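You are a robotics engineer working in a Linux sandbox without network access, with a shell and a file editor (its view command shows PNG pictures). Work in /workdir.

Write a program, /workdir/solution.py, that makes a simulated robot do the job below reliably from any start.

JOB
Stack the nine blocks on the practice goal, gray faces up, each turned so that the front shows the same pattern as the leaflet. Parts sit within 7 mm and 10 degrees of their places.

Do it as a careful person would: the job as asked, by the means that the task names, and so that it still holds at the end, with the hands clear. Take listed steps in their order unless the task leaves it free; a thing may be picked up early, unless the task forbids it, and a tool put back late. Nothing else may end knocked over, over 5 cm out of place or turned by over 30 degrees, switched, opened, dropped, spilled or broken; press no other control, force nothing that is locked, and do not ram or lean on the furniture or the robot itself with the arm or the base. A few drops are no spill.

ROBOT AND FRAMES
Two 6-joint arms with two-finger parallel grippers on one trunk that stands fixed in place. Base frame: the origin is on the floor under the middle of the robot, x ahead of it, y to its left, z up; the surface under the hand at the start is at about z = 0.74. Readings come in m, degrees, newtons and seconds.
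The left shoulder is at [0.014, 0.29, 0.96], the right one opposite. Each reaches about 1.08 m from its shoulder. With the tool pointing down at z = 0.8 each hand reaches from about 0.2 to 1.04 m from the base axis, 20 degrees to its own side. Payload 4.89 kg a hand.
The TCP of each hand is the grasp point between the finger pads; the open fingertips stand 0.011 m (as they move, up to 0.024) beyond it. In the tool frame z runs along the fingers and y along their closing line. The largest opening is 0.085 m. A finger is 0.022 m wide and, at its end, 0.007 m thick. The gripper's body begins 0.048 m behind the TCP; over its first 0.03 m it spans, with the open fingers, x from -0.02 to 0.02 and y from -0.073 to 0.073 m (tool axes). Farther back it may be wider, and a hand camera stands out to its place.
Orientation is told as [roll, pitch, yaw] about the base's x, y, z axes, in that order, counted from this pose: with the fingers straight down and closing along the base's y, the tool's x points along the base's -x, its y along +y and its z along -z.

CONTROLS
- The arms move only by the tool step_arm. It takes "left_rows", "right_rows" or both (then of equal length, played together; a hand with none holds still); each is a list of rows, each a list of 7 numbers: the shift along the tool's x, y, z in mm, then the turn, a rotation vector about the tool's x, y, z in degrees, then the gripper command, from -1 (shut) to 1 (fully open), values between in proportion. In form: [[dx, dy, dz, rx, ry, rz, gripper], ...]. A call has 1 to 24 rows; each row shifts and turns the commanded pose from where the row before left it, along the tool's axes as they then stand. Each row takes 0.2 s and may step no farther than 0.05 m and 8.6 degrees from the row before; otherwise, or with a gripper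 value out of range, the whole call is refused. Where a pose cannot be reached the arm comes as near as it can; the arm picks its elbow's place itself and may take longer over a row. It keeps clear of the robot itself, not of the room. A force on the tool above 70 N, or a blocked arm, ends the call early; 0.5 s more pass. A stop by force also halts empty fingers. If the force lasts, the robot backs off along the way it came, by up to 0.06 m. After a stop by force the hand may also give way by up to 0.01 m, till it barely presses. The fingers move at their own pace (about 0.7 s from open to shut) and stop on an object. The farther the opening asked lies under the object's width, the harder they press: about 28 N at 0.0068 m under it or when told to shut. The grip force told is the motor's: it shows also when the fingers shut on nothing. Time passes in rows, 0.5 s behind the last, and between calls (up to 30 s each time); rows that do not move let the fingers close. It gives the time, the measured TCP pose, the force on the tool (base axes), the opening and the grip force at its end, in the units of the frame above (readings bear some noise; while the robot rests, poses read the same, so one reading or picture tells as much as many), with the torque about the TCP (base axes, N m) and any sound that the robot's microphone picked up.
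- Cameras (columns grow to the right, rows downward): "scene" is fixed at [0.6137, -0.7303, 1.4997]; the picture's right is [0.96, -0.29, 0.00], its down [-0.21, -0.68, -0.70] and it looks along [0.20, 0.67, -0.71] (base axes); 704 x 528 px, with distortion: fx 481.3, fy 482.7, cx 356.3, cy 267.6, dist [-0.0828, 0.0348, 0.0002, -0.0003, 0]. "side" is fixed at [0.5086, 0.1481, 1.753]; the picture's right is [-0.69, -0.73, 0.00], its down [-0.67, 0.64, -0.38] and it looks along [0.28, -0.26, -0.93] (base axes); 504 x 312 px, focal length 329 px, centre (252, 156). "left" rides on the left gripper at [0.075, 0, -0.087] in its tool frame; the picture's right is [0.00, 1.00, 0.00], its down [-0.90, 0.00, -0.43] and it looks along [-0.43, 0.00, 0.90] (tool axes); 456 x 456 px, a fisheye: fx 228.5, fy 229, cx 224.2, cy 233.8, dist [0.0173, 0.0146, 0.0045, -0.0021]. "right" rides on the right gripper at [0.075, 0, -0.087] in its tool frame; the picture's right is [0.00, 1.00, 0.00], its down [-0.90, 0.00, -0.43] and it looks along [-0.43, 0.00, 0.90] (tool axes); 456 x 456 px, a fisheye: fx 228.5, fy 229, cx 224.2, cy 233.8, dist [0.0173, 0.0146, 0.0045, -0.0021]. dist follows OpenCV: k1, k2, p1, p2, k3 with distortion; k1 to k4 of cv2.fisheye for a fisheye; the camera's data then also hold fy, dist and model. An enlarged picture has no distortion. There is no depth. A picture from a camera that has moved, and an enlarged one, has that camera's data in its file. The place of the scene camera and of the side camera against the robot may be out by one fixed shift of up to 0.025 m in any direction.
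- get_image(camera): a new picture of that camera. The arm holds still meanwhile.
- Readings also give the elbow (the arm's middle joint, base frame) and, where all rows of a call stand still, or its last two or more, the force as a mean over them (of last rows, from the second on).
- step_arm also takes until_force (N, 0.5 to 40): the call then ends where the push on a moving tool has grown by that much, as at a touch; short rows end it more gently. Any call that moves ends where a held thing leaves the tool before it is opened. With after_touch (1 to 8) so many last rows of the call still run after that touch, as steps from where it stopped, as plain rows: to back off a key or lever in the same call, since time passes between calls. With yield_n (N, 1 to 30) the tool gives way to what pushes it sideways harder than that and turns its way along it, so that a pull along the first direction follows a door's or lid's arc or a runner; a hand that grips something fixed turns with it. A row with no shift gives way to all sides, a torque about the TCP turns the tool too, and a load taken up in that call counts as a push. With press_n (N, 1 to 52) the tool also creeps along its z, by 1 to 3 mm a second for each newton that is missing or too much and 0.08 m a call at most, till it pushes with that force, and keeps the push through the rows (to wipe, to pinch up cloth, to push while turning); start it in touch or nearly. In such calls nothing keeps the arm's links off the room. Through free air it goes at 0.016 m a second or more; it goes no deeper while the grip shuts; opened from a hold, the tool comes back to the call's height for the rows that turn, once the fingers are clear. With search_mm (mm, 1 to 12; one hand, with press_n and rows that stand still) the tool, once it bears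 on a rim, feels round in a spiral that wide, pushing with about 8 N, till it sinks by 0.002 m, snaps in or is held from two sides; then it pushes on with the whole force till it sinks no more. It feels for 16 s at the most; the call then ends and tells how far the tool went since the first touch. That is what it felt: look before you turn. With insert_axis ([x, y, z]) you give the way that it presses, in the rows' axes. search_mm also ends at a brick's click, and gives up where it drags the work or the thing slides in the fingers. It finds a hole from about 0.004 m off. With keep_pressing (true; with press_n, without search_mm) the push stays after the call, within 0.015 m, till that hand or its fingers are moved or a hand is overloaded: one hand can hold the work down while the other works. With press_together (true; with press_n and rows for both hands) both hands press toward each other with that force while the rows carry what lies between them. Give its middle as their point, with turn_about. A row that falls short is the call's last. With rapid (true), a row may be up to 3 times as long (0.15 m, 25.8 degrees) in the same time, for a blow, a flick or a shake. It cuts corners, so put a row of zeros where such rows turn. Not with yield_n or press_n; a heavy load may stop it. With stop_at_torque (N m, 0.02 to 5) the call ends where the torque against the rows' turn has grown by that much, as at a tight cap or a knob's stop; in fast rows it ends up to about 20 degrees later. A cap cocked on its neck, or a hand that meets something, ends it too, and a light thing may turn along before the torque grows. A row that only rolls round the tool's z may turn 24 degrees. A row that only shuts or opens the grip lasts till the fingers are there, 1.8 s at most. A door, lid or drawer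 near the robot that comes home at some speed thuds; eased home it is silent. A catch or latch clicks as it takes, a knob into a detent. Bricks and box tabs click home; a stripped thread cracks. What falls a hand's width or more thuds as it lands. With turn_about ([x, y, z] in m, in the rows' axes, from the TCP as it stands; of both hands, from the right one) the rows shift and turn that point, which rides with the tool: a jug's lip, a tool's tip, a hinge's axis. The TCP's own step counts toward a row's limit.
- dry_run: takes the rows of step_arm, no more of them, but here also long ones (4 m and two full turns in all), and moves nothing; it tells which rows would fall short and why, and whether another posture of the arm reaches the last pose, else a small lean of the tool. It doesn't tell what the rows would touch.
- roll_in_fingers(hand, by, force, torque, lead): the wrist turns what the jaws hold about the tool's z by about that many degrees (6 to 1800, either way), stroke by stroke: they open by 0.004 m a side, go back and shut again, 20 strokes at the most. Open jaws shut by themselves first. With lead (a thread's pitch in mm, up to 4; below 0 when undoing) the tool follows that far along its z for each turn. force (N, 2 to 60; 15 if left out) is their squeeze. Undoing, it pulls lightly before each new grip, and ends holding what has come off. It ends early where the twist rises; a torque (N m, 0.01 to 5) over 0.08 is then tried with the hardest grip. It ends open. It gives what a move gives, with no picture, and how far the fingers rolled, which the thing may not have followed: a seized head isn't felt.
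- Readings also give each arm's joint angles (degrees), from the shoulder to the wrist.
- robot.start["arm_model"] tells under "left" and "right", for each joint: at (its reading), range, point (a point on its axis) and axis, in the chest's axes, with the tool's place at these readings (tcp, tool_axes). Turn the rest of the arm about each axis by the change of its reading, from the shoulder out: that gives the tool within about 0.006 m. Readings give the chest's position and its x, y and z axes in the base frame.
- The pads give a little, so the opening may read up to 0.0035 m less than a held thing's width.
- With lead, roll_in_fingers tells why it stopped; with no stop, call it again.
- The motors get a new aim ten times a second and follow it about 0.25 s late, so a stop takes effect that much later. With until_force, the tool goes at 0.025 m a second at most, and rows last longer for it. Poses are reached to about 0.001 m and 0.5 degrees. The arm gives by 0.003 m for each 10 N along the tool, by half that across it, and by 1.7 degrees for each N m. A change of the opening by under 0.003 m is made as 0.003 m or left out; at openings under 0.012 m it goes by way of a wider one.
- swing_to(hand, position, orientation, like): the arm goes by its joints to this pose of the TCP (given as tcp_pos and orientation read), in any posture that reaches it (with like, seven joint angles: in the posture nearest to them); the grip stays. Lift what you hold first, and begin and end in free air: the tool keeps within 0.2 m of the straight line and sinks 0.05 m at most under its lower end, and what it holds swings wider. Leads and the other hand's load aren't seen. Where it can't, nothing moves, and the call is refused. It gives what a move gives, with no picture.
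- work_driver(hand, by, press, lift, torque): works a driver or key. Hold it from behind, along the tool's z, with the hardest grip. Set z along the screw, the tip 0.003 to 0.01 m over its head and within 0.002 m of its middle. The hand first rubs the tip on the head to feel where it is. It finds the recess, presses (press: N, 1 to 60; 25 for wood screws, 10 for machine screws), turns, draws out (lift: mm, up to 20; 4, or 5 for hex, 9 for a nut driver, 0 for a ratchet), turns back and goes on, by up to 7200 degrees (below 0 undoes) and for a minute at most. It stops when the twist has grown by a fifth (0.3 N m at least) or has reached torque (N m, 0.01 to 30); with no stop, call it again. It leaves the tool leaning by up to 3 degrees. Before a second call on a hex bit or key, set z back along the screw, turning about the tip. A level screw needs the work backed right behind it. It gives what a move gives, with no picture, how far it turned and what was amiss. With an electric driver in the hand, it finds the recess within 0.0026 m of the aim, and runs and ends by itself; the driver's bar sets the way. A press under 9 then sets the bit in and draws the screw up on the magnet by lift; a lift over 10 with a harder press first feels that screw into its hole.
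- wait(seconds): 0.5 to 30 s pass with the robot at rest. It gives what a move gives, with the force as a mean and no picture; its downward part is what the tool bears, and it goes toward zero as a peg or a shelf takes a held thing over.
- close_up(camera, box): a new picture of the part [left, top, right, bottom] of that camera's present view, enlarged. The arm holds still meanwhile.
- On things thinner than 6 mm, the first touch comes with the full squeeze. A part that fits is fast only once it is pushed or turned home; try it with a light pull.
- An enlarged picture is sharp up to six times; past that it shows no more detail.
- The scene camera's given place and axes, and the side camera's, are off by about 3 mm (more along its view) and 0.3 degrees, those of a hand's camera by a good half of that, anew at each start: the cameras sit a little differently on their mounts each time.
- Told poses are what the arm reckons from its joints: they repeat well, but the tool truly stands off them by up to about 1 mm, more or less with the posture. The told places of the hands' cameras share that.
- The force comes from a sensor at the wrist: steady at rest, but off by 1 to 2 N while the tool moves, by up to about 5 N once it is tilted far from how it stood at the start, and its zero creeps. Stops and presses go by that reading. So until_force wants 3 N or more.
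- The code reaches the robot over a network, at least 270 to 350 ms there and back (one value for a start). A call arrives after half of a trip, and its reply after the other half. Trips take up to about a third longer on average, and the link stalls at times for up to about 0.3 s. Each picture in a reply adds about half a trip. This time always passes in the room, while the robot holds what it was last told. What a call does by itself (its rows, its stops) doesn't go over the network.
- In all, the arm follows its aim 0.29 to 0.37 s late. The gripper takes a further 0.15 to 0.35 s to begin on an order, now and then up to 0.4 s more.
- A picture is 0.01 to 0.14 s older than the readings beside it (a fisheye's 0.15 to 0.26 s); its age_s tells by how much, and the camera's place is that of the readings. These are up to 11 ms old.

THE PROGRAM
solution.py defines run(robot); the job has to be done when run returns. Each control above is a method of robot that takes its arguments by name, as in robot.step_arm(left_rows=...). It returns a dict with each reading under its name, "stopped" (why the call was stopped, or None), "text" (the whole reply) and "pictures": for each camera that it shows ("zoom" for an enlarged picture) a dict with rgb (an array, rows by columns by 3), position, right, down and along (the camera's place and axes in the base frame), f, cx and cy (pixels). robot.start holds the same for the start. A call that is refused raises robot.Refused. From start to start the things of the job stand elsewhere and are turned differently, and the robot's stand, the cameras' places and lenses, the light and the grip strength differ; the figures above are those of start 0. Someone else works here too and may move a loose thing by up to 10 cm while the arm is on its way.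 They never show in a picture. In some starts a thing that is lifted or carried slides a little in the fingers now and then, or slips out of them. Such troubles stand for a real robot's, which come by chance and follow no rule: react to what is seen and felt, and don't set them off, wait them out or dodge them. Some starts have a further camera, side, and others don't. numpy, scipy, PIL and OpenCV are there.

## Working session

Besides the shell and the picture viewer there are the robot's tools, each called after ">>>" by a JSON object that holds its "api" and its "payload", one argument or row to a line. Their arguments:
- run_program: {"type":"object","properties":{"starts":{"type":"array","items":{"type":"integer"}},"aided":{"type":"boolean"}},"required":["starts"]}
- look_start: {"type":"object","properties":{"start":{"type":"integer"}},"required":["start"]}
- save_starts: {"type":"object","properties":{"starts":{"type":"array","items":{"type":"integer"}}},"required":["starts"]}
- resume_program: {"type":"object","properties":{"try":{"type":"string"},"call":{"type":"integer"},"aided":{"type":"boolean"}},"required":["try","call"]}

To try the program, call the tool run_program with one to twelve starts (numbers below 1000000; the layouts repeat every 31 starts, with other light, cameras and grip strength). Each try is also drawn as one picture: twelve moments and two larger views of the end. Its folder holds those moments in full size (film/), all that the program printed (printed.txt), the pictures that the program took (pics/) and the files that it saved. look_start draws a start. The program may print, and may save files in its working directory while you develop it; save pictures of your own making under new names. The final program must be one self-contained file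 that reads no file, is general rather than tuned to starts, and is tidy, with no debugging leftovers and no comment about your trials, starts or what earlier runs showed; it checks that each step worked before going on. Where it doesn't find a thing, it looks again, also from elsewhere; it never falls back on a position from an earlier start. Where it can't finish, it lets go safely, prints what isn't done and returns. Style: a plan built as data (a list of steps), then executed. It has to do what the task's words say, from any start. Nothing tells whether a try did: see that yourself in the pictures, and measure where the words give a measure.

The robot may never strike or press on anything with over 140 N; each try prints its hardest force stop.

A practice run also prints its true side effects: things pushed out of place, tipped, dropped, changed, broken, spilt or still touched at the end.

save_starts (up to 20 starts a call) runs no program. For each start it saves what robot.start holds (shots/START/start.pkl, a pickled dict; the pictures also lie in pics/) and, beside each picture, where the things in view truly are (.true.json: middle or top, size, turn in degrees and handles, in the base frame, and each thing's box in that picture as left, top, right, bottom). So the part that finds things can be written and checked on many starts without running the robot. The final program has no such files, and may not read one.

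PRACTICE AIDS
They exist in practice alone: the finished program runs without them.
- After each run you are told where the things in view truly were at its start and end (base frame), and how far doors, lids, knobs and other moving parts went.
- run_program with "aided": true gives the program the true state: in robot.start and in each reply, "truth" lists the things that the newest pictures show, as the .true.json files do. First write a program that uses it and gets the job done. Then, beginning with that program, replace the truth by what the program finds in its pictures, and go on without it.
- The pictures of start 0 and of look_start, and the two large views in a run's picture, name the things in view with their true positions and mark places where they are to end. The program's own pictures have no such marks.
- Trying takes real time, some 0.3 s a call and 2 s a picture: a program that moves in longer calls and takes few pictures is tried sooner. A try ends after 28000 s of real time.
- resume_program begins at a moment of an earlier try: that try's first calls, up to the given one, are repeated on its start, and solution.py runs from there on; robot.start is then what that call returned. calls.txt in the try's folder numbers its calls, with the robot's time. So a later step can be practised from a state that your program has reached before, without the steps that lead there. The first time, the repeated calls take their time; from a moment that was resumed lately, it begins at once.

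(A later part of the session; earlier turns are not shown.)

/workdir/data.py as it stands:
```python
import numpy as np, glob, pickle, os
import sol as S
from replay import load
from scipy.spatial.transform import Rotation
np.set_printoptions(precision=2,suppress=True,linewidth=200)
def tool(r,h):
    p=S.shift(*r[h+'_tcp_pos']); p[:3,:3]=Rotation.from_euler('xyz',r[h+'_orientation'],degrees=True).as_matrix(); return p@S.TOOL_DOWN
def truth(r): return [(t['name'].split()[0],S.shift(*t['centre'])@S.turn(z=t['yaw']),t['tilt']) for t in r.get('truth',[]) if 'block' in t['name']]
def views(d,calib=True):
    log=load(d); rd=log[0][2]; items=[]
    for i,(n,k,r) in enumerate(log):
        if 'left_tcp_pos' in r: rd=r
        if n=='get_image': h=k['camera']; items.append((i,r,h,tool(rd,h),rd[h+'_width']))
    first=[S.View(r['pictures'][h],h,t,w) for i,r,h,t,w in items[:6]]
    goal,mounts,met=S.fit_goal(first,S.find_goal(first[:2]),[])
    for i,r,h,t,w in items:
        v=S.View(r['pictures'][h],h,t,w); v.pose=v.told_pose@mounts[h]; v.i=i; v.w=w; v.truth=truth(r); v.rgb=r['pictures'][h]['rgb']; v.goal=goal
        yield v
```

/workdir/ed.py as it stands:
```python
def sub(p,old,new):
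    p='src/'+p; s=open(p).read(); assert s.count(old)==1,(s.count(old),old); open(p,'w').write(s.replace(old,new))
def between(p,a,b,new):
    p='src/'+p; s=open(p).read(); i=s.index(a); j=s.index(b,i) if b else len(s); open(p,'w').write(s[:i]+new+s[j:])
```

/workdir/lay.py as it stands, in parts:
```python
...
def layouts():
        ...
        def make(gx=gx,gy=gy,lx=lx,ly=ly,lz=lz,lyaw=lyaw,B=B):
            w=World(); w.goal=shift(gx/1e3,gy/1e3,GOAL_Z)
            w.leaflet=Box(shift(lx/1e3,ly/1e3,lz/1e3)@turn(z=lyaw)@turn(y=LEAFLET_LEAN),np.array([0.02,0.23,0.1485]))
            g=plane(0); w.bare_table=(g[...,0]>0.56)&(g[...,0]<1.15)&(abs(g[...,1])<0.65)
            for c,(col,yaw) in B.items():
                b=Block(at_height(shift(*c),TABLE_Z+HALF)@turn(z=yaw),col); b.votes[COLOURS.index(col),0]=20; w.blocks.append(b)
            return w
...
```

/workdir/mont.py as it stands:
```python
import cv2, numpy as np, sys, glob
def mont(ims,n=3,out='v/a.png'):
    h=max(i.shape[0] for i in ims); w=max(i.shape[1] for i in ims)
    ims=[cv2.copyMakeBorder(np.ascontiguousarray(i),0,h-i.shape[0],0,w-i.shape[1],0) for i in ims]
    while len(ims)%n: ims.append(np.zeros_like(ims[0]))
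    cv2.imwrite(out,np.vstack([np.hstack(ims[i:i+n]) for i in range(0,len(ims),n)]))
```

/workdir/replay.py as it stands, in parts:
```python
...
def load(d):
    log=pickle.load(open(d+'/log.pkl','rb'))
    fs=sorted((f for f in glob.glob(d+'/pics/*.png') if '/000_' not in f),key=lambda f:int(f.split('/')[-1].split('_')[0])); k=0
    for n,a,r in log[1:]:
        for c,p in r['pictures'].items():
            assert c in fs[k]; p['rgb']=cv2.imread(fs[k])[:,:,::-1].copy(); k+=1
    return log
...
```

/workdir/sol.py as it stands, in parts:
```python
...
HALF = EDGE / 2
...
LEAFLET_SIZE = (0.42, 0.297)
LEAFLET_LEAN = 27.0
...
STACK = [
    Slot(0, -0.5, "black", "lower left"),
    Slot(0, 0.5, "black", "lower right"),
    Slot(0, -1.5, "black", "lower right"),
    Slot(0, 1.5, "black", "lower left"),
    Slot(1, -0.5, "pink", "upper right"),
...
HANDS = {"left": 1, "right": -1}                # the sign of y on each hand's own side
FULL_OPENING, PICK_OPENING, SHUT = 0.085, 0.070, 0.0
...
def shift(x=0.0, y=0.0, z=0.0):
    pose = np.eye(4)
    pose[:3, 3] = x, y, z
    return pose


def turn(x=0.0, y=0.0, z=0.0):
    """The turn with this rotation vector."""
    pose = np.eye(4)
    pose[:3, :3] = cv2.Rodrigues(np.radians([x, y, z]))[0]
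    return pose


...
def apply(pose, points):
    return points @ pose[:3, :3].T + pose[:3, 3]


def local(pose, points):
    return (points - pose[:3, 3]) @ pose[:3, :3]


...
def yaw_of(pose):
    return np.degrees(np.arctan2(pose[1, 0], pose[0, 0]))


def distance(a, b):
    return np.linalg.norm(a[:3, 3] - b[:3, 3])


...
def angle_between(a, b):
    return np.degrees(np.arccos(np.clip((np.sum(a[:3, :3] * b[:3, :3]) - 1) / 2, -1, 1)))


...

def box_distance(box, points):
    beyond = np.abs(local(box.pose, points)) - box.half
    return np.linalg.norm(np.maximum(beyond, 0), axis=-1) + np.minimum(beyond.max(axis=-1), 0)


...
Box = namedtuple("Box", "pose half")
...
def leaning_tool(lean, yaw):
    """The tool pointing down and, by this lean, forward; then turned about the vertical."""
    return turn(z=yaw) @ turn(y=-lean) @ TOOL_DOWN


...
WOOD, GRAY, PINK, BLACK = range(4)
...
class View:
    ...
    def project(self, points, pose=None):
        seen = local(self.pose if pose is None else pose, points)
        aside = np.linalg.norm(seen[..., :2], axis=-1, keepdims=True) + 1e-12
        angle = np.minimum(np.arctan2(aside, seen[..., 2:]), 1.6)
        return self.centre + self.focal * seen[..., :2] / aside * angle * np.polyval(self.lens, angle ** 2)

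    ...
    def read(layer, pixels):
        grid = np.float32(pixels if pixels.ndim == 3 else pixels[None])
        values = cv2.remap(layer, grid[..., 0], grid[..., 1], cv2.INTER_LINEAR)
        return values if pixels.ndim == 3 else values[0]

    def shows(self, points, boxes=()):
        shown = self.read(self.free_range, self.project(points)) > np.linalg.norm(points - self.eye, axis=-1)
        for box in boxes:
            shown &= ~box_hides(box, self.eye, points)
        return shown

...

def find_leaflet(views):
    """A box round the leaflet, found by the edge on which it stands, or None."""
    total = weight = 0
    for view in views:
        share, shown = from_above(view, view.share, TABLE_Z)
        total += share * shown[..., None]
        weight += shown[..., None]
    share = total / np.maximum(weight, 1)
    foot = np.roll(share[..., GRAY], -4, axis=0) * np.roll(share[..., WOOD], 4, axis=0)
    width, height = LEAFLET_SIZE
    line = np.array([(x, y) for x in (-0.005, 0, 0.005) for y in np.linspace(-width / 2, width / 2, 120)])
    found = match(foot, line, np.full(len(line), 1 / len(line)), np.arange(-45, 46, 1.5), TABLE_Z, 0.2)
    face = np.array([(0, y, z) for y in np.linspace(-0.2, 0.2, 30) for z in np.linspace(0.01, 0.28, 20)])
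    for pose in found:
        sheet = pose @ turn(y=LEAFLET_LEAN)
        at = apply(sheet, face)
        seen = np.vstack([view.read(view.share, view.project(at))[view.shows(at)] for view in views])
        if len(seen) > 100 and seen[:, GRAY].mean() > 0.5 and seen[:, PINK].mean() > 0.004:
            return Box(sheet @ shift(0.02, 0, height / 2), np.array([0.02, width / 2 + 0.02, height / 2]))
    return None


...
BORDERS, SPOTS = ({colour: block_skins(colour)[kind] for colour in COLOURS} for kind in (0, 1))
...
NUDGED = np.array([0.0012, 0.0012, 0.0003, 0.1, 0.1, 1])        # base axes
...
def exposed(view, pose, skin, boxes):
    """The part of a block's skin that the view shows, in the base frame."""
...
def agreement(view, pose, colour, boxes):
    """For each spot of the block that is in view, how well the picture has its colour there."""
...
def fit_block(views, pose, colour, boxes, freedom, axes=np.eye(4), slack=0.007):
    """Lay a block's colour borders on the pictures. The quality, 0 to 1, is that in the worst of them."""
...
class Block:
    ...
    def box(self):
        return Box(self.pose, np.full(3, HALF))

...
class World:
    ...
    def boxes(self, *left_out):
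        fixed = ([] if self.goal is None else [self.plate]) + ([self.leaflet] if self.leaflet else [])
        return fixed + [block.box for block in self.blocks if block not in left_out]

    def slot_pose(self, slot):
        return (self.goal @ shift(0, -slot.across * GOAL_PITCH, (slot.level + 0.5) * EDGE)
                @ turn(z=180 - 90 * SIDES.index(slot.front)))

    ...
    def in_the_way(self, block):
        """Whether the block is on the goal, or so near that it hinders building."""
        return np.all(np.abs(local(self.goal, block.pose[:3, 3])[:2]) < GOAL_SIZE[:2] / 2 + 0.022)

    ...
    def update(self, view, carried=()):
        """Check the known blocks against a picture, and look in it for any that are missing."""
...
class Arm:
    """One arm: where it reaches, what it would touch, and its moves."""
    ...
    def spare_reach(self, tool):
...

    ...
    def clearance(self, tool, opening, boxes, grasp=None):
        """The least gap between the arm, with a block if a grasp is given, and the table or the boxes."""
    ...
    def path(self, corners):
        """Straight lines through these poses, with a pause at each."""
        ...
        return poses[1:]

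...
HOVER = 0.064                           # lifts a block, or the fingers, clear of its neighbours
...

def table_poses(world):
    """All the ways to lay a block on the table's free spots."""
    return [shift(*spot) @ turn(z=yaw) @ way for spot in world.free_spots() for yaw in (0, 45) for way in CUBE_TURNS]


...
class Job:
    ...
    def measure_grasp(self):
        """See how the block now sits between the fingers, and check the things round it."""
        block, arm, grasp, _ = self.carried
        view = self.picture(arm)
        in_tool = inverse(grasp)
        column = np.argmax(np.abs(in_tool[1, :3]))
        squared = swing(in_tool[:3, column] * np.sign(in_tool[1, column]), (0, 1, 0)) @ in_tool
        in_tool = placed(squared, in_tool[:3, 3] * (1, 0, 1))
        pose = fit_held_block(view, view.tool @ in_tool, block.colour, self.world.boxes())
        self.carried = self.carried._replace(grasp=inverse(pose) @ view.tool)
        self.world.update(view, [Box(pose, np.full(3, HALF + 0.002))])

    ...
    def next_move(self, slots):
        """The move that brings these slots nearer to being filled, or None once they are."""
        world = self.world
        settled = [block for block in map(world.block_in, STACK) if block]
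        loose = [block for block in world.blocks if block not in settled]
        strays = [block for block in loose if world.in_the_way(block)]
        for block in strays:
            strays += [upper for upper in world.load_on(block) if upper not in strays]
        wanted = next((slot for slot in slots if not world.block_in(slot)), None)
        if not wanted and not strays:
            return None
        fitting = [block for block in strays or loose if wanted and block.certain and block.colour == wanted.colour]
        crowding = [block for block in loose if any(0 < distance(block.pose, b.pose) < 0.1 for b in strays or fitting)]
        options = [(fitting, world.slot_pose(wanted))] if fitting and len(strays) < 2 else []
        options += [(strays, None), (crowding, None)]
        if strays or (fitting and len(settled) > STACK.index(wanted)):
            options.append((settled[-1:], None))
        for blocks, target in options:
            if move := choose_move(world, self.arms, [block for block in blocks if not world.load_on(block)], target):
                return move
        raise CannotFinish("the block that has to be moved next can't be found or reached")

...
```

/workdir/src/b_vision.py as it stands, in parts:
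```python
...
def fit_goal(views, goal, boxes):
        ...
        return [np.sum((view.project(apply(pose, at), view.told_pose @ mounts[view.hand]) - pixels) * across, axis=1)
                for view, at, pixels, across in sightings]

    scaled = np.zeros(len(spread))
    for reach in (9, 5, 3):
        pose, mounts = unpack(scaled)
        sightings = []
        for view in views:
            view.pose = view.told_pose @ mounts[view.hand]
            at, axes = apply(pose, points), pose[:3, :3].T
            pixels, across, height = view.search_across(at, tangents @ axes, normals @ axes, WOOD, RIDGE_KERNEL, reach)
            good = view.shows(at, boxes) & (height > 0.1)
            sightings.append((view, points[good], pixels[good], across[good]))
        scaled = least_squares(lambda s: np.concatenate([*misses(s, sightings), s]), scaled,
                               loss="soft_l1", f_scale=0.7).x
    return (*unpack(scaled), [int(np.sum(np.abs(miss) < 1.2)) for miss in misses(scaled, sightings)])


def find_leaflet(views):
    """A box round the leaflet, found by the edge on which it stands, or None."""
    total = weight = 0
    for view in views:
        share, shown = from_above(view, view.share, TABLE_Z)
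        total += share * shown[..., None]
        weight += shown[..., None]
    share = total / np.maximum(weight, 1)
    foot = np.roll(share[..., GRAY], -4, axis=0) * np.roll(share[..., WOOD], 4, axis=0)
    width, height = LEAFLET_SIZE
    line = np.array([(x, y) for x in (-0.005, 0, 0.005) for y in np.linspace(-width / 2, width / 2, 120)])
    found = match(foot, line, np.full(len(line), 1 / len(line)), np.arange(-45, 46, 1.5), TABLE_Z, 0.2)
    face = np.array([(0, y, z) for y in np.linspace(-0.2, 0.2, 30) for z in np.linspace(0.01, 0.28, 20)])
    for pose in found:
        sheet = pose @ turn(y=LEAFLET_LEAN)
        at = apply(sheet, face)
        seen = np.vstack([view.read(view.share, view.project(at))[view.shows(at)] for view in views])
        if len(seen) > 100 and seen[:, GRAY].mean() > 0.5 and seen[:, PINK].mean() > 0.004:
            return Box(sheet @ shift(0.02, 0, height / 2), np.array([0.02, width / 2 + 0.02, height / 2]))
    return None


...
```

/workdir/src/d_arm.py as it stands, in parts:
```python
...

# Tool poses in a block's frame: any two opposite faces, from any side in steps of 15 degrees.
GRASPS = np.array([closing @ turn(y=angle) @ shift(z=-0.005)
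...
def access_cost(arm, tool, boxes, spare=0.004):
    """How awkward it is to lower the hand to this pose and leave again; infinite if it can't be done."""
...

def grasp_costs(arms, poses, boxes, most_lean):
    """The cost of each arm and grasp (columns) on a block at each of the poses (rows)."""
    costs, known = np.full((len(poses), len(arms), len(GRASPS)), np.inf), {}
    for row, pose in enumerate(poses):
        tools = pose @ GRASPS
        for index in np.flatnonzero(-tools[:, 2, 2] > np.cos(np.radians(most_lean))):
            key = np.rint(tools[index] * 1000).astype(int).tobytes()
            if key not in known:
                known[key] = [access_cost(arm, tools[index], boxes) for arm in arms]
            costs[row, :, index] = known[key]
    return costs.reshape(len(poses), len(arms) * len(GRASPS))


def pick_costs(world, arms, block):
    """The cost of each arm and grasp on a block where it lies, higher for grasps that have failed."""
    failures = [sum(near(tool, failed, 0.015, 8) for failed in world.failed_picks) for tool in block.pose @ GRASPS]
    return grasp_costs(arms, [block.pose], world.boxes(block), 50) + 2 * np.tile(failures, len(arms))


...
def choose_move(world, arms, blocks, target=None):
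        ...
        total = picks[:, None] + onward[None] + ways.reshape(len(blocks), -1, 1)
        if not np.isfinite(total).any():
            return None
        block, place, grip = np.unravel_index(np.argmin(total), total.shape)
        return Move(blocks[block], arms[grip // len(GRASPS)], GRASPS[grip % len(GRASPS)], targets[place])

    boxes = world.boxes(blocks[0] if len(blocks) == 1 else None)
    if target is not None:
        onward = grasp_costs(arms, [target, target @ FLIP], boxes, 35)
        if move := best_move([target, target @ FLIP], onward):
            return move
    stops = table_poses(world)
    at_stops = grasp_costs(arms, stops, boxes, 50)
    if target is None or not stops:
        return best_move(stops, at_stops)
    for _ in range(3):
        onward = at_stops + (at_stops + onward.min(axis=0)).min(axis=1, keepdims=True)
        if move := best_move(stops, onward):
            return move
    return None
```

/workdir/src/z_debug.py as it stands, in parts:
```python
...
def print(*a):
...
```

View /workdir/shots/24/pics/000_scene.png

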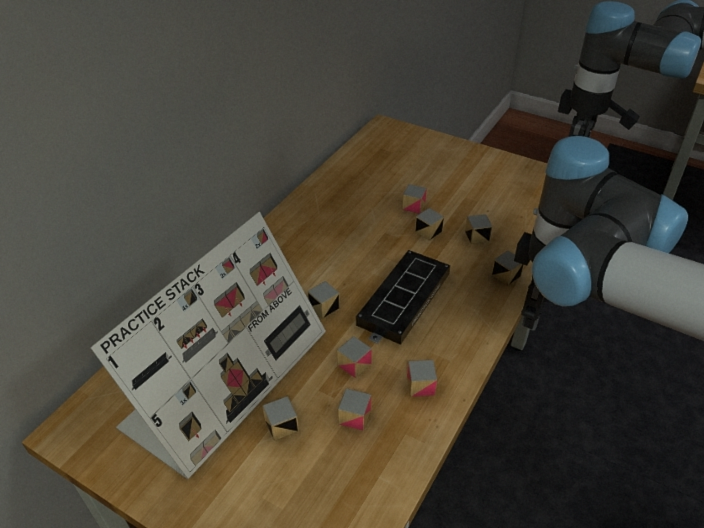

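```bash
cd /workdir && grep -l leaflet shots/*/pics/*.true.json | head -20; cat > t24.py <<'E'
from data import *
from sol import *
import itertools,json
from mont import mont
ims=[]
for d in sorted(glob.glob('runs/012_*')+glob.glob('runs/009_*')):
    V=list(itertools.islice(views(d),6))
    for v in V: v.cal=v.pose; v.pose=v.told_pose
    box=find_leaflet(V[:2])
    for v in V: v.pose=v.cal
    box2=find_leaflet(V)
    T=[(t['centre'],t['yaw']) for _,_,r in pickle.load(open(d+'/log.pkl','rb')) for t in r.get('truth',[]) if 'leaflet' in t['name']]
    print(d,local(box.pose,box2.pose[:3,3])*1000,round(angle_between(box.pose,box2.pose),1),T and (local(box.pose,np.array(T[0][0]))*1000,local(box2.pose,np.array(T[0][0]))*1000,T[0][1]+90-yaw_of(box.pose)))
    if d.endswith('t24'):
        for v in V:
            im=cv2.resize(v.rgb[...,::-1].copy(),None,fx=1,fy=1)
            for y in (-.21,.21):
                for z in np.linspace(-.1485,.1485,12): cv2.circle(im,tuple(np.rint(v.project(apply(box.pose,np.array([-.02,y,z])))).astype(int)),1,(0,255,0))
            ims.append(im[::-1,::-1].copy())
mont(ims,3)
E
python3 t24.py
```

```text
shots/17/pics/000_left.true.json
shots/17/pics/000_right.true.json
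shots/17/pics/000_scene.true.json
shots/17/pics/000_side.true.json
runs/009_start1 [0. 0. 0.] 0.0 (array([ 1.26, -3.6 , 11.6 ]), array([ 1.26, -3.6 , 11.6 ]), np.float64(-0.5))
runs/009_start11 [ -3.22 -11.57  -1.64] 1.5 (array([-2.4 , -3.6 ,  9.74]), array([ 0.63,  8.11, 11.28]), np.float64(-1.0000000000000036))
runs/009_start18 [-0.06 -2.5  -0.03] 0.0 (array([ 2.02, -1.92, 11.99]), array([ 2.08,  0.58, 12.02]), np.float64(-0.5))
runs/009_start2 [  0.71 -32.59   0.36] 0.0 (array([ 0.11, 42.33, 11.02]), array([-0.6 , 74.92, 10.66]), np.float64(-4.440892098500626e-16))
runs/009_start3 [-0.93 -9.95 -0.47] 0.0 (array([  0.65, -10.06,  11.29]), array([ 1.58, -0.12, 11.77]), np.float64(0.9999999999999991))
runs/009_start4 [-2.07 -0.46 -1.06] 1.5 (array([ 1.25, -4.32, 11.6 ]), array([ 3.23, -4.09, 12.61]), np.float64(0.5))
runs/009_start5 [-1.69 52.7  -0.86] 0.0 (array([-0.72, 60.19, 10.59]), array([ 0.97,  7.48, 11.46]), np.float64(-0.5000000000000009))
runs/009_start8 [-2.21 -0.33 -1.13] 0.0 (array([-1.51, -1.96, 10.19]), array([ 0.69, -1.64, 11.31]), np.float64(-0.5000000000000009))
runs/012_start15 [2.23 2.5  1.13] 0.0 (array([ 3.37, -3.  , 12.68]), array([ 1.15, -5.5 , 11.54]), np.float64(0.0))
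runs/012_start17 [-0.55 -4.66 -0.28] 1.5 (array([  0.85, -10.06,  11.39]), array([ 1.52, -5.23, 11.74]), np.float64(-1.4999999999999982))
runs/012_start19 [-1.05  7.41 -0.53] 0.0 (array([ 0.29,  3.71, 11.11]), array([ 1.33, -3.7 , 11.64]), np.float64(1.0000000000000018))
runs/012_start20 [1.73 7.24 0.88] 0.0 (array([ 2.59,  5.59, 12.28]), array([ 0.86, -1.66, 11.4 ]), np.float64(-0.9999999999999982))
runs/012_start21 [1.38 5.37 0.7 ] 0.0 (array([ 2.22,  1.93, 12.09]), array([ 0.84, -3.45, 11.39]), np.float64(-0.5))
runs/012_start22 [-2.34 -2.37 -1.19] 0.0 (array([-0.49, -8.7 , 10.71]), array([ 1.85, -6.34, 11.9 ]), np.float64(-1.0000000000000004))
runs/012_start23 [ 1.63 17.4   0.83] 0.0 (array([ 4.22, 23.2 , 13.11]), array([ 2.59,  5.8 , 12.28]), np.float64(-1.0000000000000009))
runs/012_start24 [-0.23  4.99 -0.12] 0.0 (array([ 2.2 , -1.15, 12.08]), array([ 2.44, -6.14, 12.2 ]), np.float64(-0.9999999999999996))
runs/012_start25 [ 0.7  29.99  0.36] 0.0 (array([ 1.91, 50.6 , 11.93]), array([ 1.21, 20.61, 11.58]), np.float64(0.5))
runs/012_start26 [  0.27 -18.2    0.14] 0.0 (array([ -0.08, -21.04,  10.92]), array([-0.35, -2.85, 10.78]), np.float64(1.7763568394002505e-15))
```

View /workdir/v/a.png

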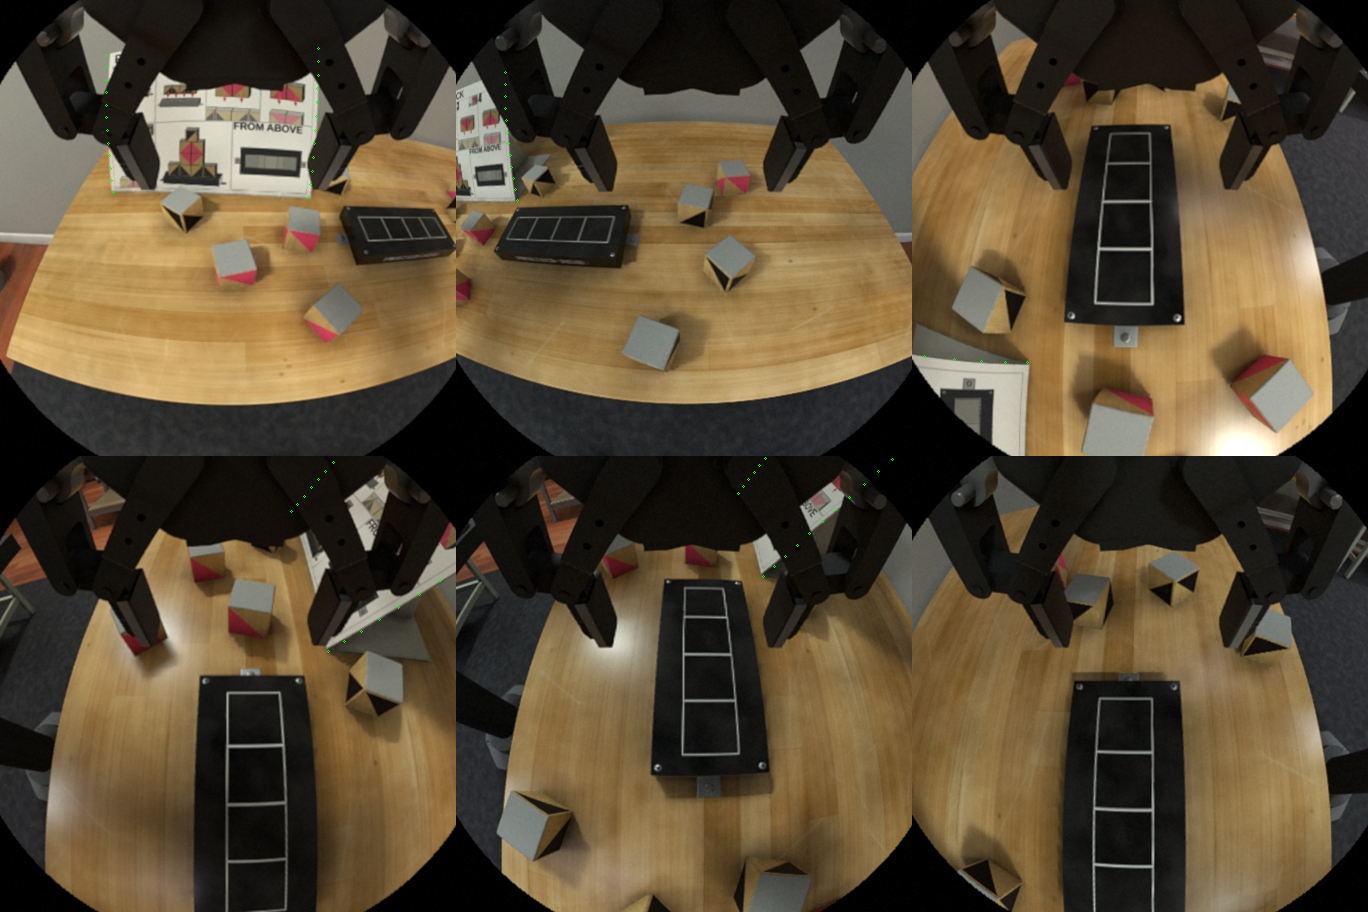

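```bash
cd /workdir && cat > e1.py <<'E'
from ed import *
sub('b_vision.py','''def find_leaflet(views):''','''def side_contrast(views, sheet):
    """How much whiter the pictures are just inside the side edges of a leaflet at this pose than just outside."""
    lines = [[(0, side * (LEAFLET_SIZE[0] / 2 + outward), z) for side in (-1, 1) for z in np.linspace(0.01, 0.28, 40)]
             for outward in (-0.004, 0.004, 0.015)]
    points, total = apply(sheet, np.array(lines)), 0
    for view in views:
        inside, *outside = view.read(view.signal, view.project(points))[..., GRAY]
        total += np.clip(inside - np.maximum(*outside), -0.6, 0.6)[view.shows(points).all(axis=0)].sum()
    return total


def find_leaflet(views):''')
sub('b_vision.py','''        sheet = pose @ turn(y=LEAFLET_LEAN)
''','''        sheet = max((pose @ turn(y=LEAFLET_LEAN) @ shift(y=y) for y in np.linspace(-0.1, 0.1, 101)),
                    key=functools.partial(side_contrast, views))
''')
E
python3 e1.py; sh build.sh; cat > t24.py <<'E'
from data import *
from sol import *
import itertools,json
for d in sorted(glob.glob('runs/01*_*')+glob.glob('runs/00[5-9]_*')):
    if not os.path.exists(d+'/log.pkl'): continue
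    T=[(t['centre'],t['yaw']) for _,_,r in pickle.load(open(d+'/log.pkl','rb')) for t in r.get('truth',[]) if 'leaflet' in t['name']]
    if not T: continue
    V=list(itertools.islice(views(d),6))
    for v in V: v.cal=v.pose; v.pose=v.told_pose
    box=find_leaflet(V[:2])
    for v in V: v.pose=v.cal
    box2=find_leaflet(V)
    print(d[5:],np.rint(local(box.pose,np.array(T[0][0]))[:2]*1000),np.rint(local(box2.pose,np.array(T[0][0]))[:2]*1000),round(T[0][1]+90-yaw_of(box2.pose),1),end=' | ')
E
python3 t24.py
```

```text
Traceback (most recent call last):
  File "/workdir/t24.py", line 6, in <module>
    T=[(t['centre'],t['yaw']) for _,_,r in pickle.load(open(d+'/log.pkl','rb')) for t in r.get('truth',[]) if 'leaflet' in t['name']]
                                  ^^^^^
ValueError: too many values to unpack (expected 3)
```

```bash
cd /workdir && sed -i 's/00\[5-9\]/00[7-9]/' t24.py && python3 t24.py
```

```text
009_start1 [ 1. -2.] [ 1. -2.] -0.5 | 009_start11 [-2.  6.] [1. 0.] 0.5 | 009_start18 [2. 0.] [ 2. -1.] -0.5 | 009_start2 [0. 2.] [-1.  1.] -0.0 | 009_start3 [ 1. -4.] [ 2. -0.] 1.0 | 009_start4 [ 1. -0.] [ 3. -2.] -1.0 | 009_start5 [-1. -8.] [ 1. -5.] -0.5 | 009_start8 [-2. -2.] [ 1. -2.] -0.5 | 010_start10 [3. 2.] [2. 0.] 0.5 | 010_start12 [2. 3.] [ 0. -0.] 0.0 | 010_start13 [ 4. -5.] [3. 0.] 0.5 | 010_start6 [ 4. -1.] [ 2. -1.] 0.0 | 010_start7 [ 2. -2.] [ 4. -1.] -1.0 | 010_start9 [2. 0.] [ 1. -0.] -0.5 | 011_start12 [2. 3.] [ 0. -0.] 0.0 | 011_start13 [ 4. -5.] [3. 0.] 0.5 | 011_start14 [-0.  0.] [1. 0.] -0.0 | 011_start16 [ 4. -2.] [ 2. -2.] -0.5 | 011_start7 [2. 4.] [ 4. -1.] -1.0 | 012_start15 [3. 1.] [ 1. -1.] 0.0 | 012_start17 [ 1. -4.] [ 2. -3.] 0.0 | 012_start19 [ 0. -0.] [ 1. -2.] 1.0 | 012_start20 [ 3. -0.] [1. 2.] -1.0 | 012_start21 [ 2. -0.]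 [ 1. -1.] -0.5 | 012_start22 [-0. -3.] [ 2. -0.] -1.0 | 012_start23 [4. 3.] [ 3. -0.] -1.0 | 012_start24 [ 2. -1.] [ 2. -2.] -1.0 | 012_start25 [ 2. -1.] [ 1. -1.] 0.5 | 012_start26 [-0. -1.] [-0. -1.] 0.0 | 
```

```bash
cd /workdir && cat > t23.py <<'E'
from lay import *
from data import views
import itertools
V=list(itertools.islice(views('runs/012_start24'),6)); leaf=find_leaflet(V); leaf=Box(leaf.pose,np.array([.02,.21,.1485]))
for s,R,make in layouts():
    if s!=24: continue
    w=make(); arms=[Arm(R,h) for h in HANDS]; k=max(w.blocks,key=lambda b:b.pose[0,3]); arm=arms[0]
    stack=[w.plate]+[Box(w.slot_pose(x),np.full(3,HALF)) for x in STACK[:-1]]
    for skew,lean,back in itertools.product((0,10),(30,45,60),(0.005,0.02,0.03,0.04)):
        t=k.pose@turn(z=skew)@leaning_tool(lean,0)@shift(z=-back)
        print(skew,lean,back,'reach',round(min(arm.spare_reach(shift(z=r)@t) for r in (0,HOVER)),3),'gap',np.array([[arm.clearance(shift(z=r)@t,PICK_OPENING,b) for r in (0,HOVER/2,HOVER)] for b in (stack,[leaf])]).ravel())
E
python3 t23.py
```

```text
0 30 0.005 reach 0.016 gap [ 0.01  0.04  0.04 -0.01 -0.01  0.01]
0 30 0.02 reach 0.023 gap [ 0.02  0.04  0.04 -0.01  0.01  0.01]
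0 30 0.03 reach 0.027 gap [0.03 0.03 0.03 0.   0.01 0.01]
0 30 0.04 reach 0.032 gap [0.03 0.03 0.03 0.01 0.01 0.02]
0 45 0.005 reach 0.047 gap [ 0.01  0.03  0.03 -0.01  0.    0.01]
0 45 0.02 reach 0.059 gap [ 0.02  0.03  0.03 -0.    0.01  0.01]
0 45 0.03 reach 0.067 gap [0.02 0.03 0.03 0.01 0.01 0.01]
0 45 0.04 reach 0.075 gap [0.02 0.03 0.03 0.01 0.01 0.02]
0 60 0.005 reach 0.055 gap [-0.02  0.01  0.03 -0.02  0.    0.01]
0 60 0.02 reach 0.07 gap [-0.01  0.02  0.03 -0.01  0.01  0.01]
0 60 0.03 reach 0.079 gap [-0.01  0.02  0.03 -0.    0.01  0.01]
0 60 0.04 reach 0.089 gap [-0.01  0.02  0.03  0.    0.01  0.02]
10 30 0.005 reach 0.013 gap [ 0.01  0.02  0.04 -0.01  0.    0.01]
10 30 0.02 reach 0.02 gap [0.01 0.03 0.04 0.   0.01 0.01]
10 30 0.03 reach 0.024 gap [0.01 0.04 0.04 0.01 0.01 0.02]
10 30 0.04 reach 0.029 gap [0.02 0.03 0.03 0.01 0.01 0.02]
10 45 0.005 reach 0.043 gap [-0.    0.01  0.02 -0.    0.01  0.01]
10 45 0.02 reach 0.055 gap [0.   0.01 0.02 0.01 0.01 0.01]
10 45 0.03 reach 0.063 gap [0.01 0.01 0.02 0.01 0.01 0.02]
10 45 0.04 reach 0.07 gap [0.01 0.01 0.01 0.01 0.01 0.02]
10 60 0.005 reach 0.05 gap [-0.02 -0.01  0.01 -0.02  0.01  0.01]
10 60 0.02 reach 0.064 gap [-0.01  0.    0.01 -0.01  0.01  0.01]
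10 60 0.03 reach 0.074 gap [-0.01  0.    0.01 -0.    0.01  0.02]
10 60 0.04 reach 0.083 gap [-0.01  0.01  0.01  0.    0.01  0.03]
```

```bash
cd /workdir && cat > e1.py <<'E'
from ed import *
sub('b_vision.py','width / 2 + 0.02, height','width / 2, height')
sub('e_job.py','''            view.pose = view.told_pose @ mounts[view.hand]
            world.update(view)
''','''            view.pose = view.told_pose @ mounts[view.hand]
        world.leaflet = find_leaflet(views) or world.leaflet
        for view in views:
            world.update(view)
''')
between('d_arm.py','# Tool poses in a block','Move = ','''# Tool poses in a block's frame: any two opposite faces, from any side in steps of 15 degrees,
# gripped in the middle or, where room or reach is short, with the fingertips alone.
APPROACHES = [closing @ turn(y=angle)
              for closing in (turn(), turn(z=90), turn(z=180), turn(z=-90), turn(x=90), turn(x=-90))
              for angle in range(0, 360, 15)]
GRASPS = np.array([approach @ shift(z=-back) for back in (0.005, 0.03) for approach in APPROACHES])
BY_THE_TIPS = np.arange(len(GRASPS)) >= len(APPROACHES)
CUBE_TURNS = APPROACHES[::6]

''')
between('d_arm.py','def grasp_costs','def pick_costs','''def grasp_costs(arms, poses, boxes, most_lean=50, tips_cost=4):
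    """The cost of each arm and grasp (columns) on a block at each of the poses (rows)."""
    costs, known = np.full((len(poses), len(arms), len(GRASPS)), np.inf), {}
    for row, pose in enumerate(poses):
        tools = pose @ GRASPS
        for index in np.flatnonzero(-tools[:, 2, 2] > np.cos(np.radians(most_lean))):
            key = np.rint(tools[index] * 1000).astype(int).tobytes()
            if key not in known:
                known[key] = [access_cost(arm, tools[index], boxes) for arm in arms]
            costs[row, :, index] = known[key]
    costs[..., BY_THE_TIPS] += tips_cost
    return costs.reshape(len(poses), len(arms) * len(GRASPS))


''')
sub('d_arm.py','world.boxes(block), 50)','world.boxes(block))')
sub('d_arm.py','stops, boxes, 50)','stops, boxes)')
sub('d_arm.py','boxes, 35)','boxes, most_lean=35, tips_cost=np.inf)')
E
python3 e1.py; sh build.sh; sed -i 's/0.02,0.23,0.1485/0.02,0.21,0.1485/' lay.py; time python3 t22.py | grep -v '\[\] \[\]'
```

```text
8 9 ['[ 1.025 -0.286] 1.0 1.0'] []
11 9 ['[ 1.006 -0.147] 1.0 1.0'] []
24 9 ['[1.008 0.064] 7.6 7.6'] [(1.07, 0.08, 0.06), (1.08, 0.07, 0.07)]
867 5 2
real	1m32.302s
user	1m31.863s
sys	0m0.195s
```

```bash
cd /workdir && cat > e1.py <<'E'
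from ed import *
sub('d_arm.py','def table_poses(world):','''def hemmed_in(world, arms, block):
    """Whether the stack, as it grows, would bar every way to take the block."""
    fixed = world.boxes(*world.blocks)
    stack = [block_box(world.slot_pose(slot)) for slot in STACK[:-1]]
    return (np.isinf(grasp_costs(arms, [block.pose], fixed + stack)).all()
            and np.isfinite(grasp_costs(arms, [block.pose], fixed)).any())


def table_poses(world):''')
sub('e_job.py','if world.in_the_way(block)]','if world.in_the_way(block) or hemmed_in(world, self.arms, block)]')
sub('e_job.py','[Box(pose, np.full(3, HALF + 0.002))]','[block_box(pose, margin=0.002)]')
sub('c_world.py','Box(self.pose, np.full(3, HALF))','block_box(self.pose)')
sub('a_head.py','def box_distance(box, points):','''def block_box(pose, margin=0.0):
    return Box(pose, np.full(3, HALF + margin))


def box_distance(box, points):''')
E
python3 e1.py; sh build.sh; cat > t25.py <<'E'
from data import *
from sol import *
import itertools
from mont import mont
V=list(itertools.islice(views('runs/012_start22'),9))
w=World(); w.goal=V[0].goal; w.leaflet=find_leaflet(V[:6]); ims=[]
oc=Block.confirm
def conf(s,vs,bx):
    if len(vs)==2 and min(distance(s.pose,p) for v in V for _,p,_ in v.truth)>0.01:
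        print('phantom',s.pose[:3,3],[v.i for v in vs],[(fit_block([v],s.pose,s.colour,bx,NUDGED).quality,len(agreement(v,s.pose,s.colour,bx))) for v in vs],box_distance(w.leaflet,s.pose[:3,3]))
        for v in vs:
            im=v.rgb[...,::-1].copy()
            for p in v.project(exposed(v,s.pose,BORDERS[s.colour],bx).points): im[int(p[1]+.5),int(p[0]+.5)]=(0,255,0)
            ims.append(im[::-1,::-1].copy())
    oc(s,vs,bx)
Block.confirm=conf
for v in V: w.update(v); print(v.i,len(w.blocks),end='; ')
mont(ims,2)
E
python3 t25.py
```

```text
2 0; 4 0; 7 2; 9 3; 12 6; 15 7; 18 8; phantom [0.9  0.19 0.77] [20, 18] [(np.float64(0.9047619047619048), 20), (np.float64(0.7133830673674233), 18)] 0.035443081202890955
20 10; 23 10; 
```

View /workdir/v/a.png

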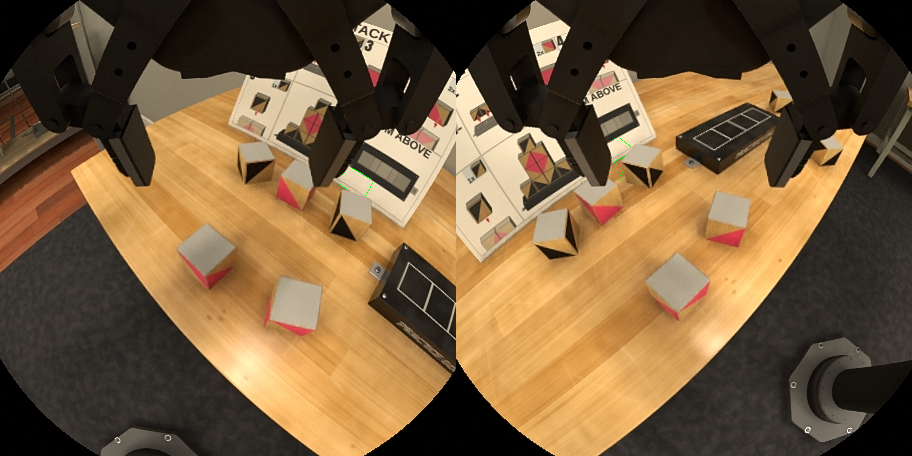

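>>> {"api": "run_program", "payload": {
  "starts": [24,55,86,27,28,29,30,0],
  "aided": true
}}

```text
start 24: the program ran to its end; ended at 572 s after 227 calls; force stops 0; side effects: none; picture: runs/013_start24/film.png
truly, at the start (base frame, m): black practice block middle [0.913, 0.366, 0.765], turned -125.0 degrees; black practice block middle [0.691, -0.238, 0.765], turned -19.0 degrees; black practice block middle [0.805, -0.336, 0.765], turned -139.0 degrees; black practice block middle [1.008, 0.064, 0.765], turned -20.0 degrees; pink practice block middle [0.868, 0.17, 0.765], turned -102.0 degrees; pink practice block middle [0.726, 0.15, 0.765], turned -56.0 degrees; pink practice block middle [1.0, -0.368, 0.765], turned -81.0 degrees; pink practice block middle [0.803, 0.279, 0.765], turned -77.0 degrees; black practice block middle [0.92, -0.293, 0.765], turned -16.0 degrees
truly, at the end (base frame, m): black practice block middle [0.865, 0.029, 0.795], turned 0.0 degrees; black practice block middle [0.865, -0.076, 0.795], turned 0.0 degrees; black practice block middle [0.866, -0.024, 0.795], turned -180.0 degrees; black practice block middle [0.865, -0.05, 0.948], turned 90.0 degrees; pink practice block middle [0.865, -0.024, 0.846], turned -90.0 degrees; pink practice block middle [0.865, -0.076, 0.846], turned 90.0 degrees; pink practice block middle [0.865, -0.075, 0.897], turned 180.0 degrees; pink practice block middle [0.866, -0.019, 0.897], turned 0.0 degrees; black practice block middle [0.865, -0.129, 0.795], turned 180.0 degrees
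goal (865.4,-49.8,770.0 yaw -0.1 tilt 0.0) {'moves': 12, 'slides': 3} cpu 67

start 55: the program ran to its end; ended at 528 s after 203 calls; force stops 0; side effects: none; picture: runs/013_start55/film.png
truly, at the start (base frame, m): black practice block middle [0.913, 0.366, 0.765], turned -125.0 degrees; black practice block middle [0.691, -0.238, 0.765], turned -19.0 degrees; black practice block middle [0.805, -0.336, 0.765], turned -139.0 degrees; black practice block middle [1.008, 0.064, 0.765], turned -20.0 degrees; pink practice block middle [0.868, 0.17, 0.765], turned -102.0 degrees; pink practice block middle [0.726, 0.15, 0.765], turned -56.0 degrees; pink practice block middle [1.0, -0.368, 0.765], turned -81.0 degrees; pink practice block middle [0.803, 0.279, 0.765], turned -77.0 degrees; black practice block middle [0.92, -0.293, 0.765], turned -16.0 degrees
truly, at the end (base frame, m): black practice block middle [0.865, 0.029, 0.795], turned 0.0 degrees; black practice block middle [0.866, -0.077, 0.795], turned 0.0 degrees; black practice block middle [0.865, -0.024, 0.795], turned -180.0 degrees; black practice block middle [0.865, -0.05, 0.948], turned 90.0 degrees; pink practice block middle [0.864, -0.025, 0.846], turned -90.0 degrees; pink practice block middle [0.865, -0.077, 0.846], turned 90.0 degrees; pink practice block middle [0.865, -0.077, 0.897], turned 180.0 degrees; pink practice block middle [0.865, -0.023, 0.897], turned 0.0 degrees; black practice block middle [0.865, -0.129, 0.795], turned 180.0 degrees
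goal (865.2,-50.3,770.0 yaw 0.0 tilt 0.0) {'moves': 11} cpu 59

start 86: the program ran to its end; ended at 512 s after 205 calls; force stops 0; side effects: none; picture: runs/013_start86/film.png
truly, at the start (base frame, m): black practice block middle [0.913, 0.366, 0.765], turned -125.0 degrees; black practice block middle [0.691, -0.238, 0.765], turned -19.0 degrees; black practice block middle [0.805, -0.336, 0.765], turned -139.0 degrees; black practice block middle [1.008, 0.064, 0.765], turned -20.0 degrees; pink practice block middle [0.868, 0.17, 0.765], turned -102.0 degrees; pink practice block middle [0.726, 0.15, 0.765], turned -56.0 degrees; pink practice block middle [1.0, -0.368, 0.765], turned -81.0 degrees; pink practice block middle [0.803, 0.279, 0.765], turned -77.0 degrees; black practice block middle [0.92, -0.293, 0.765], turned -16.0 degrees; leaflet middle [1.075, 0.329, 0.873], turned -94.0 degrees
truly, at the end (base frame, m): black practice block middle [0.865, 0.029, 0.795], turned 0.0 degrees; black practice block middle [0.864, -0.076, 0.795], turned 1.0 degrees; black practice block middle [0.864, -0.024, 0.795], turned -180.0 degrees; black practice block middle [0.865, -0.051, 0.948], turned 90.0 degrees; pink practice block middle [0.866, -0.024, 0.846], turned -90.0 degrees; pink practice block middle [0.864, -0.076, 0.846], turned 90.0 degrees; pink practice block middle [0.864, -0.077, 0.897], turned 180.0 degrees; pink practice block middle [0.865, -0.024, 0.897], turned 0.0 degrees; black practice block middle [0.864, -0.13, 0.795], turned -180.0 degrees
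goal (864.2,-51.1,770.0 yaw 0.2 tilt 0.0) {'moves': 11} cpu 60

start 27: the program ran to its end; ended at 455 s after 172 calls; force stops 0; side effects: none; picture: runs/013_start27/film.png
truly, at the start (base frame, m): black practice block middle [0.734, 0.415, 0.765], turned -38.0 degrees; black practice block middle [0.718, -0.215, 0.765], turned 35.0 degrees; black practice block middle [0.676, -0.382, 0.765], turned 112.0 degrees; black practice block middle [0.852, 0.188, 0.765], turned 154.0 degrees; pink practice block middle [0.867, 0.29, 0.765], turned 129.0 degrees; pink practice block middle [0.663, 0.152, 0.765], turned -45.0 degrees; pink practice block middle [0.801, -0.429, 0.765], turned 110.0 degrees; pink practice block middle [0.748, 0.25, 0.765], turned -80.0 degrees; black practice block middle [0.822, -0.318, 0.765], turned -129.0 degrees
truly, at the end (base frame, m): black practice block middle [0.815, -0.05, 0.948], turned 90.0 degrees; black practice block middle [0.815, 0.029, 0.795], turned 1.0 degrees; black practice block middle [0.816, -0.129, 0.795], turned 180.0 degrees; black practice block middle [0.815, -0.024, 0.795], turned 180.0 degrees; pink practice block middle [0.816, -0.077, 0.897], turned -180.0 degrees; pink practice block middle [0.815, -0.023, 0.846], turned -90.0 degrees; pink practice block middle [0.816, -0.076, 0.846], turned 90.0 degrees; pink practice block middle [0.815, -0.024, 0.897], turned 0.0 degrees; black practice block middle [0.815, -0.076, 0.795], turned 0.0 degrees
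goal (815.2,-50.0,770.0 yaw 0.0 tilt 0.0) {'moves': 9} cpu 62

start 28: the program ran to its end; ended at 432 s after 171 calls; force stops 0; side effects: none; picture: runs/013_start28/film.png
truly, at the start (base frame, m): black practice block middle [0.792, 0.327, 0.765], turned -91.0 degrees; black practice block middle [0.704, -0.278, 0.765], turned -8.0 degrees; black practice block middle [0.645, -0.37, 0.765], turned 118.0 degrees; black practice block middle [0.854, 0.124, 0.765], turned -173.0 degrees; pink practice block middle [0.9, 0.226, 0.765], turned 167.0 degrees; pink practice block middle [0.654, 0.043, 0.765], turned -101.0 degrees; pink practice block middle [0.785, -0.407, 0.765], turned 5.0 degrees; pink practice block middle [0.656, 0.182, 0.765], turned -139.0 degrees; black practice block middle [0.95, -0.206, 0.765], turned 7.0 degrees
truly, at the end (base frame, m): black practice block middle [0.816, -0.18, 0.795], turned 179.0 degrees; black practice block middle [0.815, -0.124, 0.795], turned 0.0 degrees; black practice block middle [0.813, -0.073, 0.795], turned -180.0 degrees; black practice block middle [0.815, -0.021, 0.795], turned 0.0 degrees; pink practice block middle [0.815, -0.126, 0.897], turned -180.0 degrees; pink practice block middle [0.814, -0.075, 0.846], turned -90.0 degrees; pink practice block middle [0.814, -0.128, 0.846], turned 90.0 degrees; pink practice block middle [0.815, -0.074, 0.897], turned 0.0 degrees; black practice block middle [0.815, -0.1, 0.948], turned 90.0 degrees
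goal (814.4,-100.7,770.0 yaw 0.1 tilt 0.0) {'moves': 9} cpu 52

start 29: the program ran to its end; ended at 490 s after 187 calls; force stops 0; side effects: none; picture: runs/013_start29/film.png
truly, at the start (base frame, m): black practice block middle [0.763, 0.403, 0.765], turned -63.0 degrees; black practice block middle [0.711, -0.215, 0.765], turned 34.0 degrees; black practice block middle [0.798, -0.356, 0.765], turned 110.0 degrees; black practice block middle [0.923, 0.176, 0.765], turned -178.0 degrees; pink practice block middle [0.928, 0.291, 0.765], turned 175.0 degrees; pink practice block middle [0.73, 0.052, 0.765], turned -153.0 degrees; pink practice block middle [0.895, -0.443, 0.765], turned -160.0 degrees; pink practice block middle [0.74, 0.207, 0.765], turned 88.0 degrees; black practice block middle [0.853, -0.235, 0.765], turned 117.0 degrees
truly, at the end (base frame, m): black practice block middle [0.865, 0.029, 0.795], turned 0.0 degrees; black practice block middle [0.865, -0.128, 0.795], turned -180.0 degrees; black practice block middle [0.866, -0.049, 0.948], turned 90.0 degrees; black practice block middle [0.865, -0.024, 0.795], turned 180.0 degrees; pink practice block middle [0.865, -0.077, 0.897], turned -180.0 degrees; pink practice block middle [0.865, -0.024, 0.846], turned -90.0 degrees; pink practice block middle [0.865, -0.075, 0.846], turned 90.0 degrees; pink practice block middle [0.865, -0.023, 0.897], turned 0.0 degrees; black practice block middle [0.865, -0.077, 0.795], turned 0.0 degrees
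goal (864.9,-50.2,770.0 yaw -0.0 tilt 0.0) {'moves': 10, 'still_there fail': 1, 'pick fail': 1, 'slides': 2} cpu 73

start 30: the program ran to its end; ended at 454 s after 178 calls; force stops 0; side effects: none; picture: runs/013_start30/film.png
truly, at the start (base frame, m): black practice block middle [0.822, 0.412, 0.765], turned 76.0 degrees; black practice block middle [0.68, -0.22, 0.765], turned 102.0 degrees; black practice block middle [0.77, -0.434, 0.765], turned -95.0 degrees; black practice block middle [0.935, 0.226, 0.765], turned 92.0 degrees; pink practice block middle [0.84, 0.228, 0.765], turned -167.0 degrees; pink practice block middle [0.685, 0.08, 0.765], turned 52.0 degrees; pink practice block middle [0.756, -0.268, 0.765], turned 85.0 degrees; pink practice block middle [0.749, 0.293, 0.765], turned -112.0 degrees; black practice block middle [0.92, -0.289, 0.765], turned 6.0 degrees
truly, at the end (base frame, m): black practice block middle [0.816, -0.05, 0.948], turned 90.0 degrees; black practice block middle [0.815, -0.024, 0.795], turned -180.0 degrees; black practice block middle [0.814, -0.076, 0.795], turned 0.0 degrees; black practice block middle [0.815, 0.029, 0.795], turned 0.0 degrees; pink practice block middle [0.815, -0.025, 0.897], turned 0.0 degrees; pink practice block middle [0.815, -0.024, 0.846], turned -90.0 degrees; pink practice block middle [0.815, -0.076, 0.846], turned 90.0 degrees; pink practice block middle [0.816, -0.077, 0.897], turned -180.0 degrees; black practice block middle [0.814, -0.129, 0.795], turned -179.0 degrees
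goal (814.7,-50.2,770.0 yaw 0.2 tilt 0.0) {'moves': 10, 'still_there fail': 1, 'pick fail': 1, 'slides': 1} cpu 61

start 0: the program ran to its end; ended at 512 s after 193 calls; force stops 0; side effects: none; picture: runs/013_start0/film.png
truly, at the start (base frame, m): black practice block middle [0.891, 0.296, 0.765], turned -103.0 degrees; black practice block middle [0.694, -0.209, 0.765], turned 36.0 degrees; black practice block middle [0.754, -0.425, 0.765], turned -49.0 degrees; black practice block middle [0.864, 0.094, 0.765], turned 170.0 degrees; pink practice block middle [0.87, 0.175, 0.765], turned 152.0 degrees; pink practice block middle [0.703, 0.124, 0.765], turned 28.0 degrees; pink practice block middle [0.972, -0.337, 0.765], turned -14.0 degrees; pink practice block middle [0.709, 0.215, 0.765], turned -132.0 degrees; black practice block middle [0.884, -0.354, 0.765], turned -13.0 degrees
truly, at the end (base frame, m): black practice block middle [0.815, -0.102, 0.948], turned 90.0 degrees; black practice block middle [0.815, -0.073, 0.795], turned -180.0 degrees; black practice block middle [0.815, -0.126, 0.795], turned 0.0 degrees; black practice block middle [0.815, -0.021, 0.795], turned 0.0 degrees; pink practice block middle [0.815, -0.074, 0.897], turned 0.0 degrees; pink practice block middle [0.816, -0.074, 0.846], turned -90.0 degrees; pink practice block middle [0.815, -0.125, 0.846], turned 90.0 degrees; pink practice block middle [0.815, -0.127, 0.897], turned 180.0 degrees; black practice block middle [0.815, -0.179, 0.795], turned 180.0 degrees
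A black block slipped out of the right hand.
goal (815.0,-100.1,770.0 yaw -0.0 tilt 0.0) {'moves': 12, 'still_there fail': 1, 'pick fail': 2, 'set_down fail': 1, 'slides': 1, 'travelfail': 1} cpu 70
```

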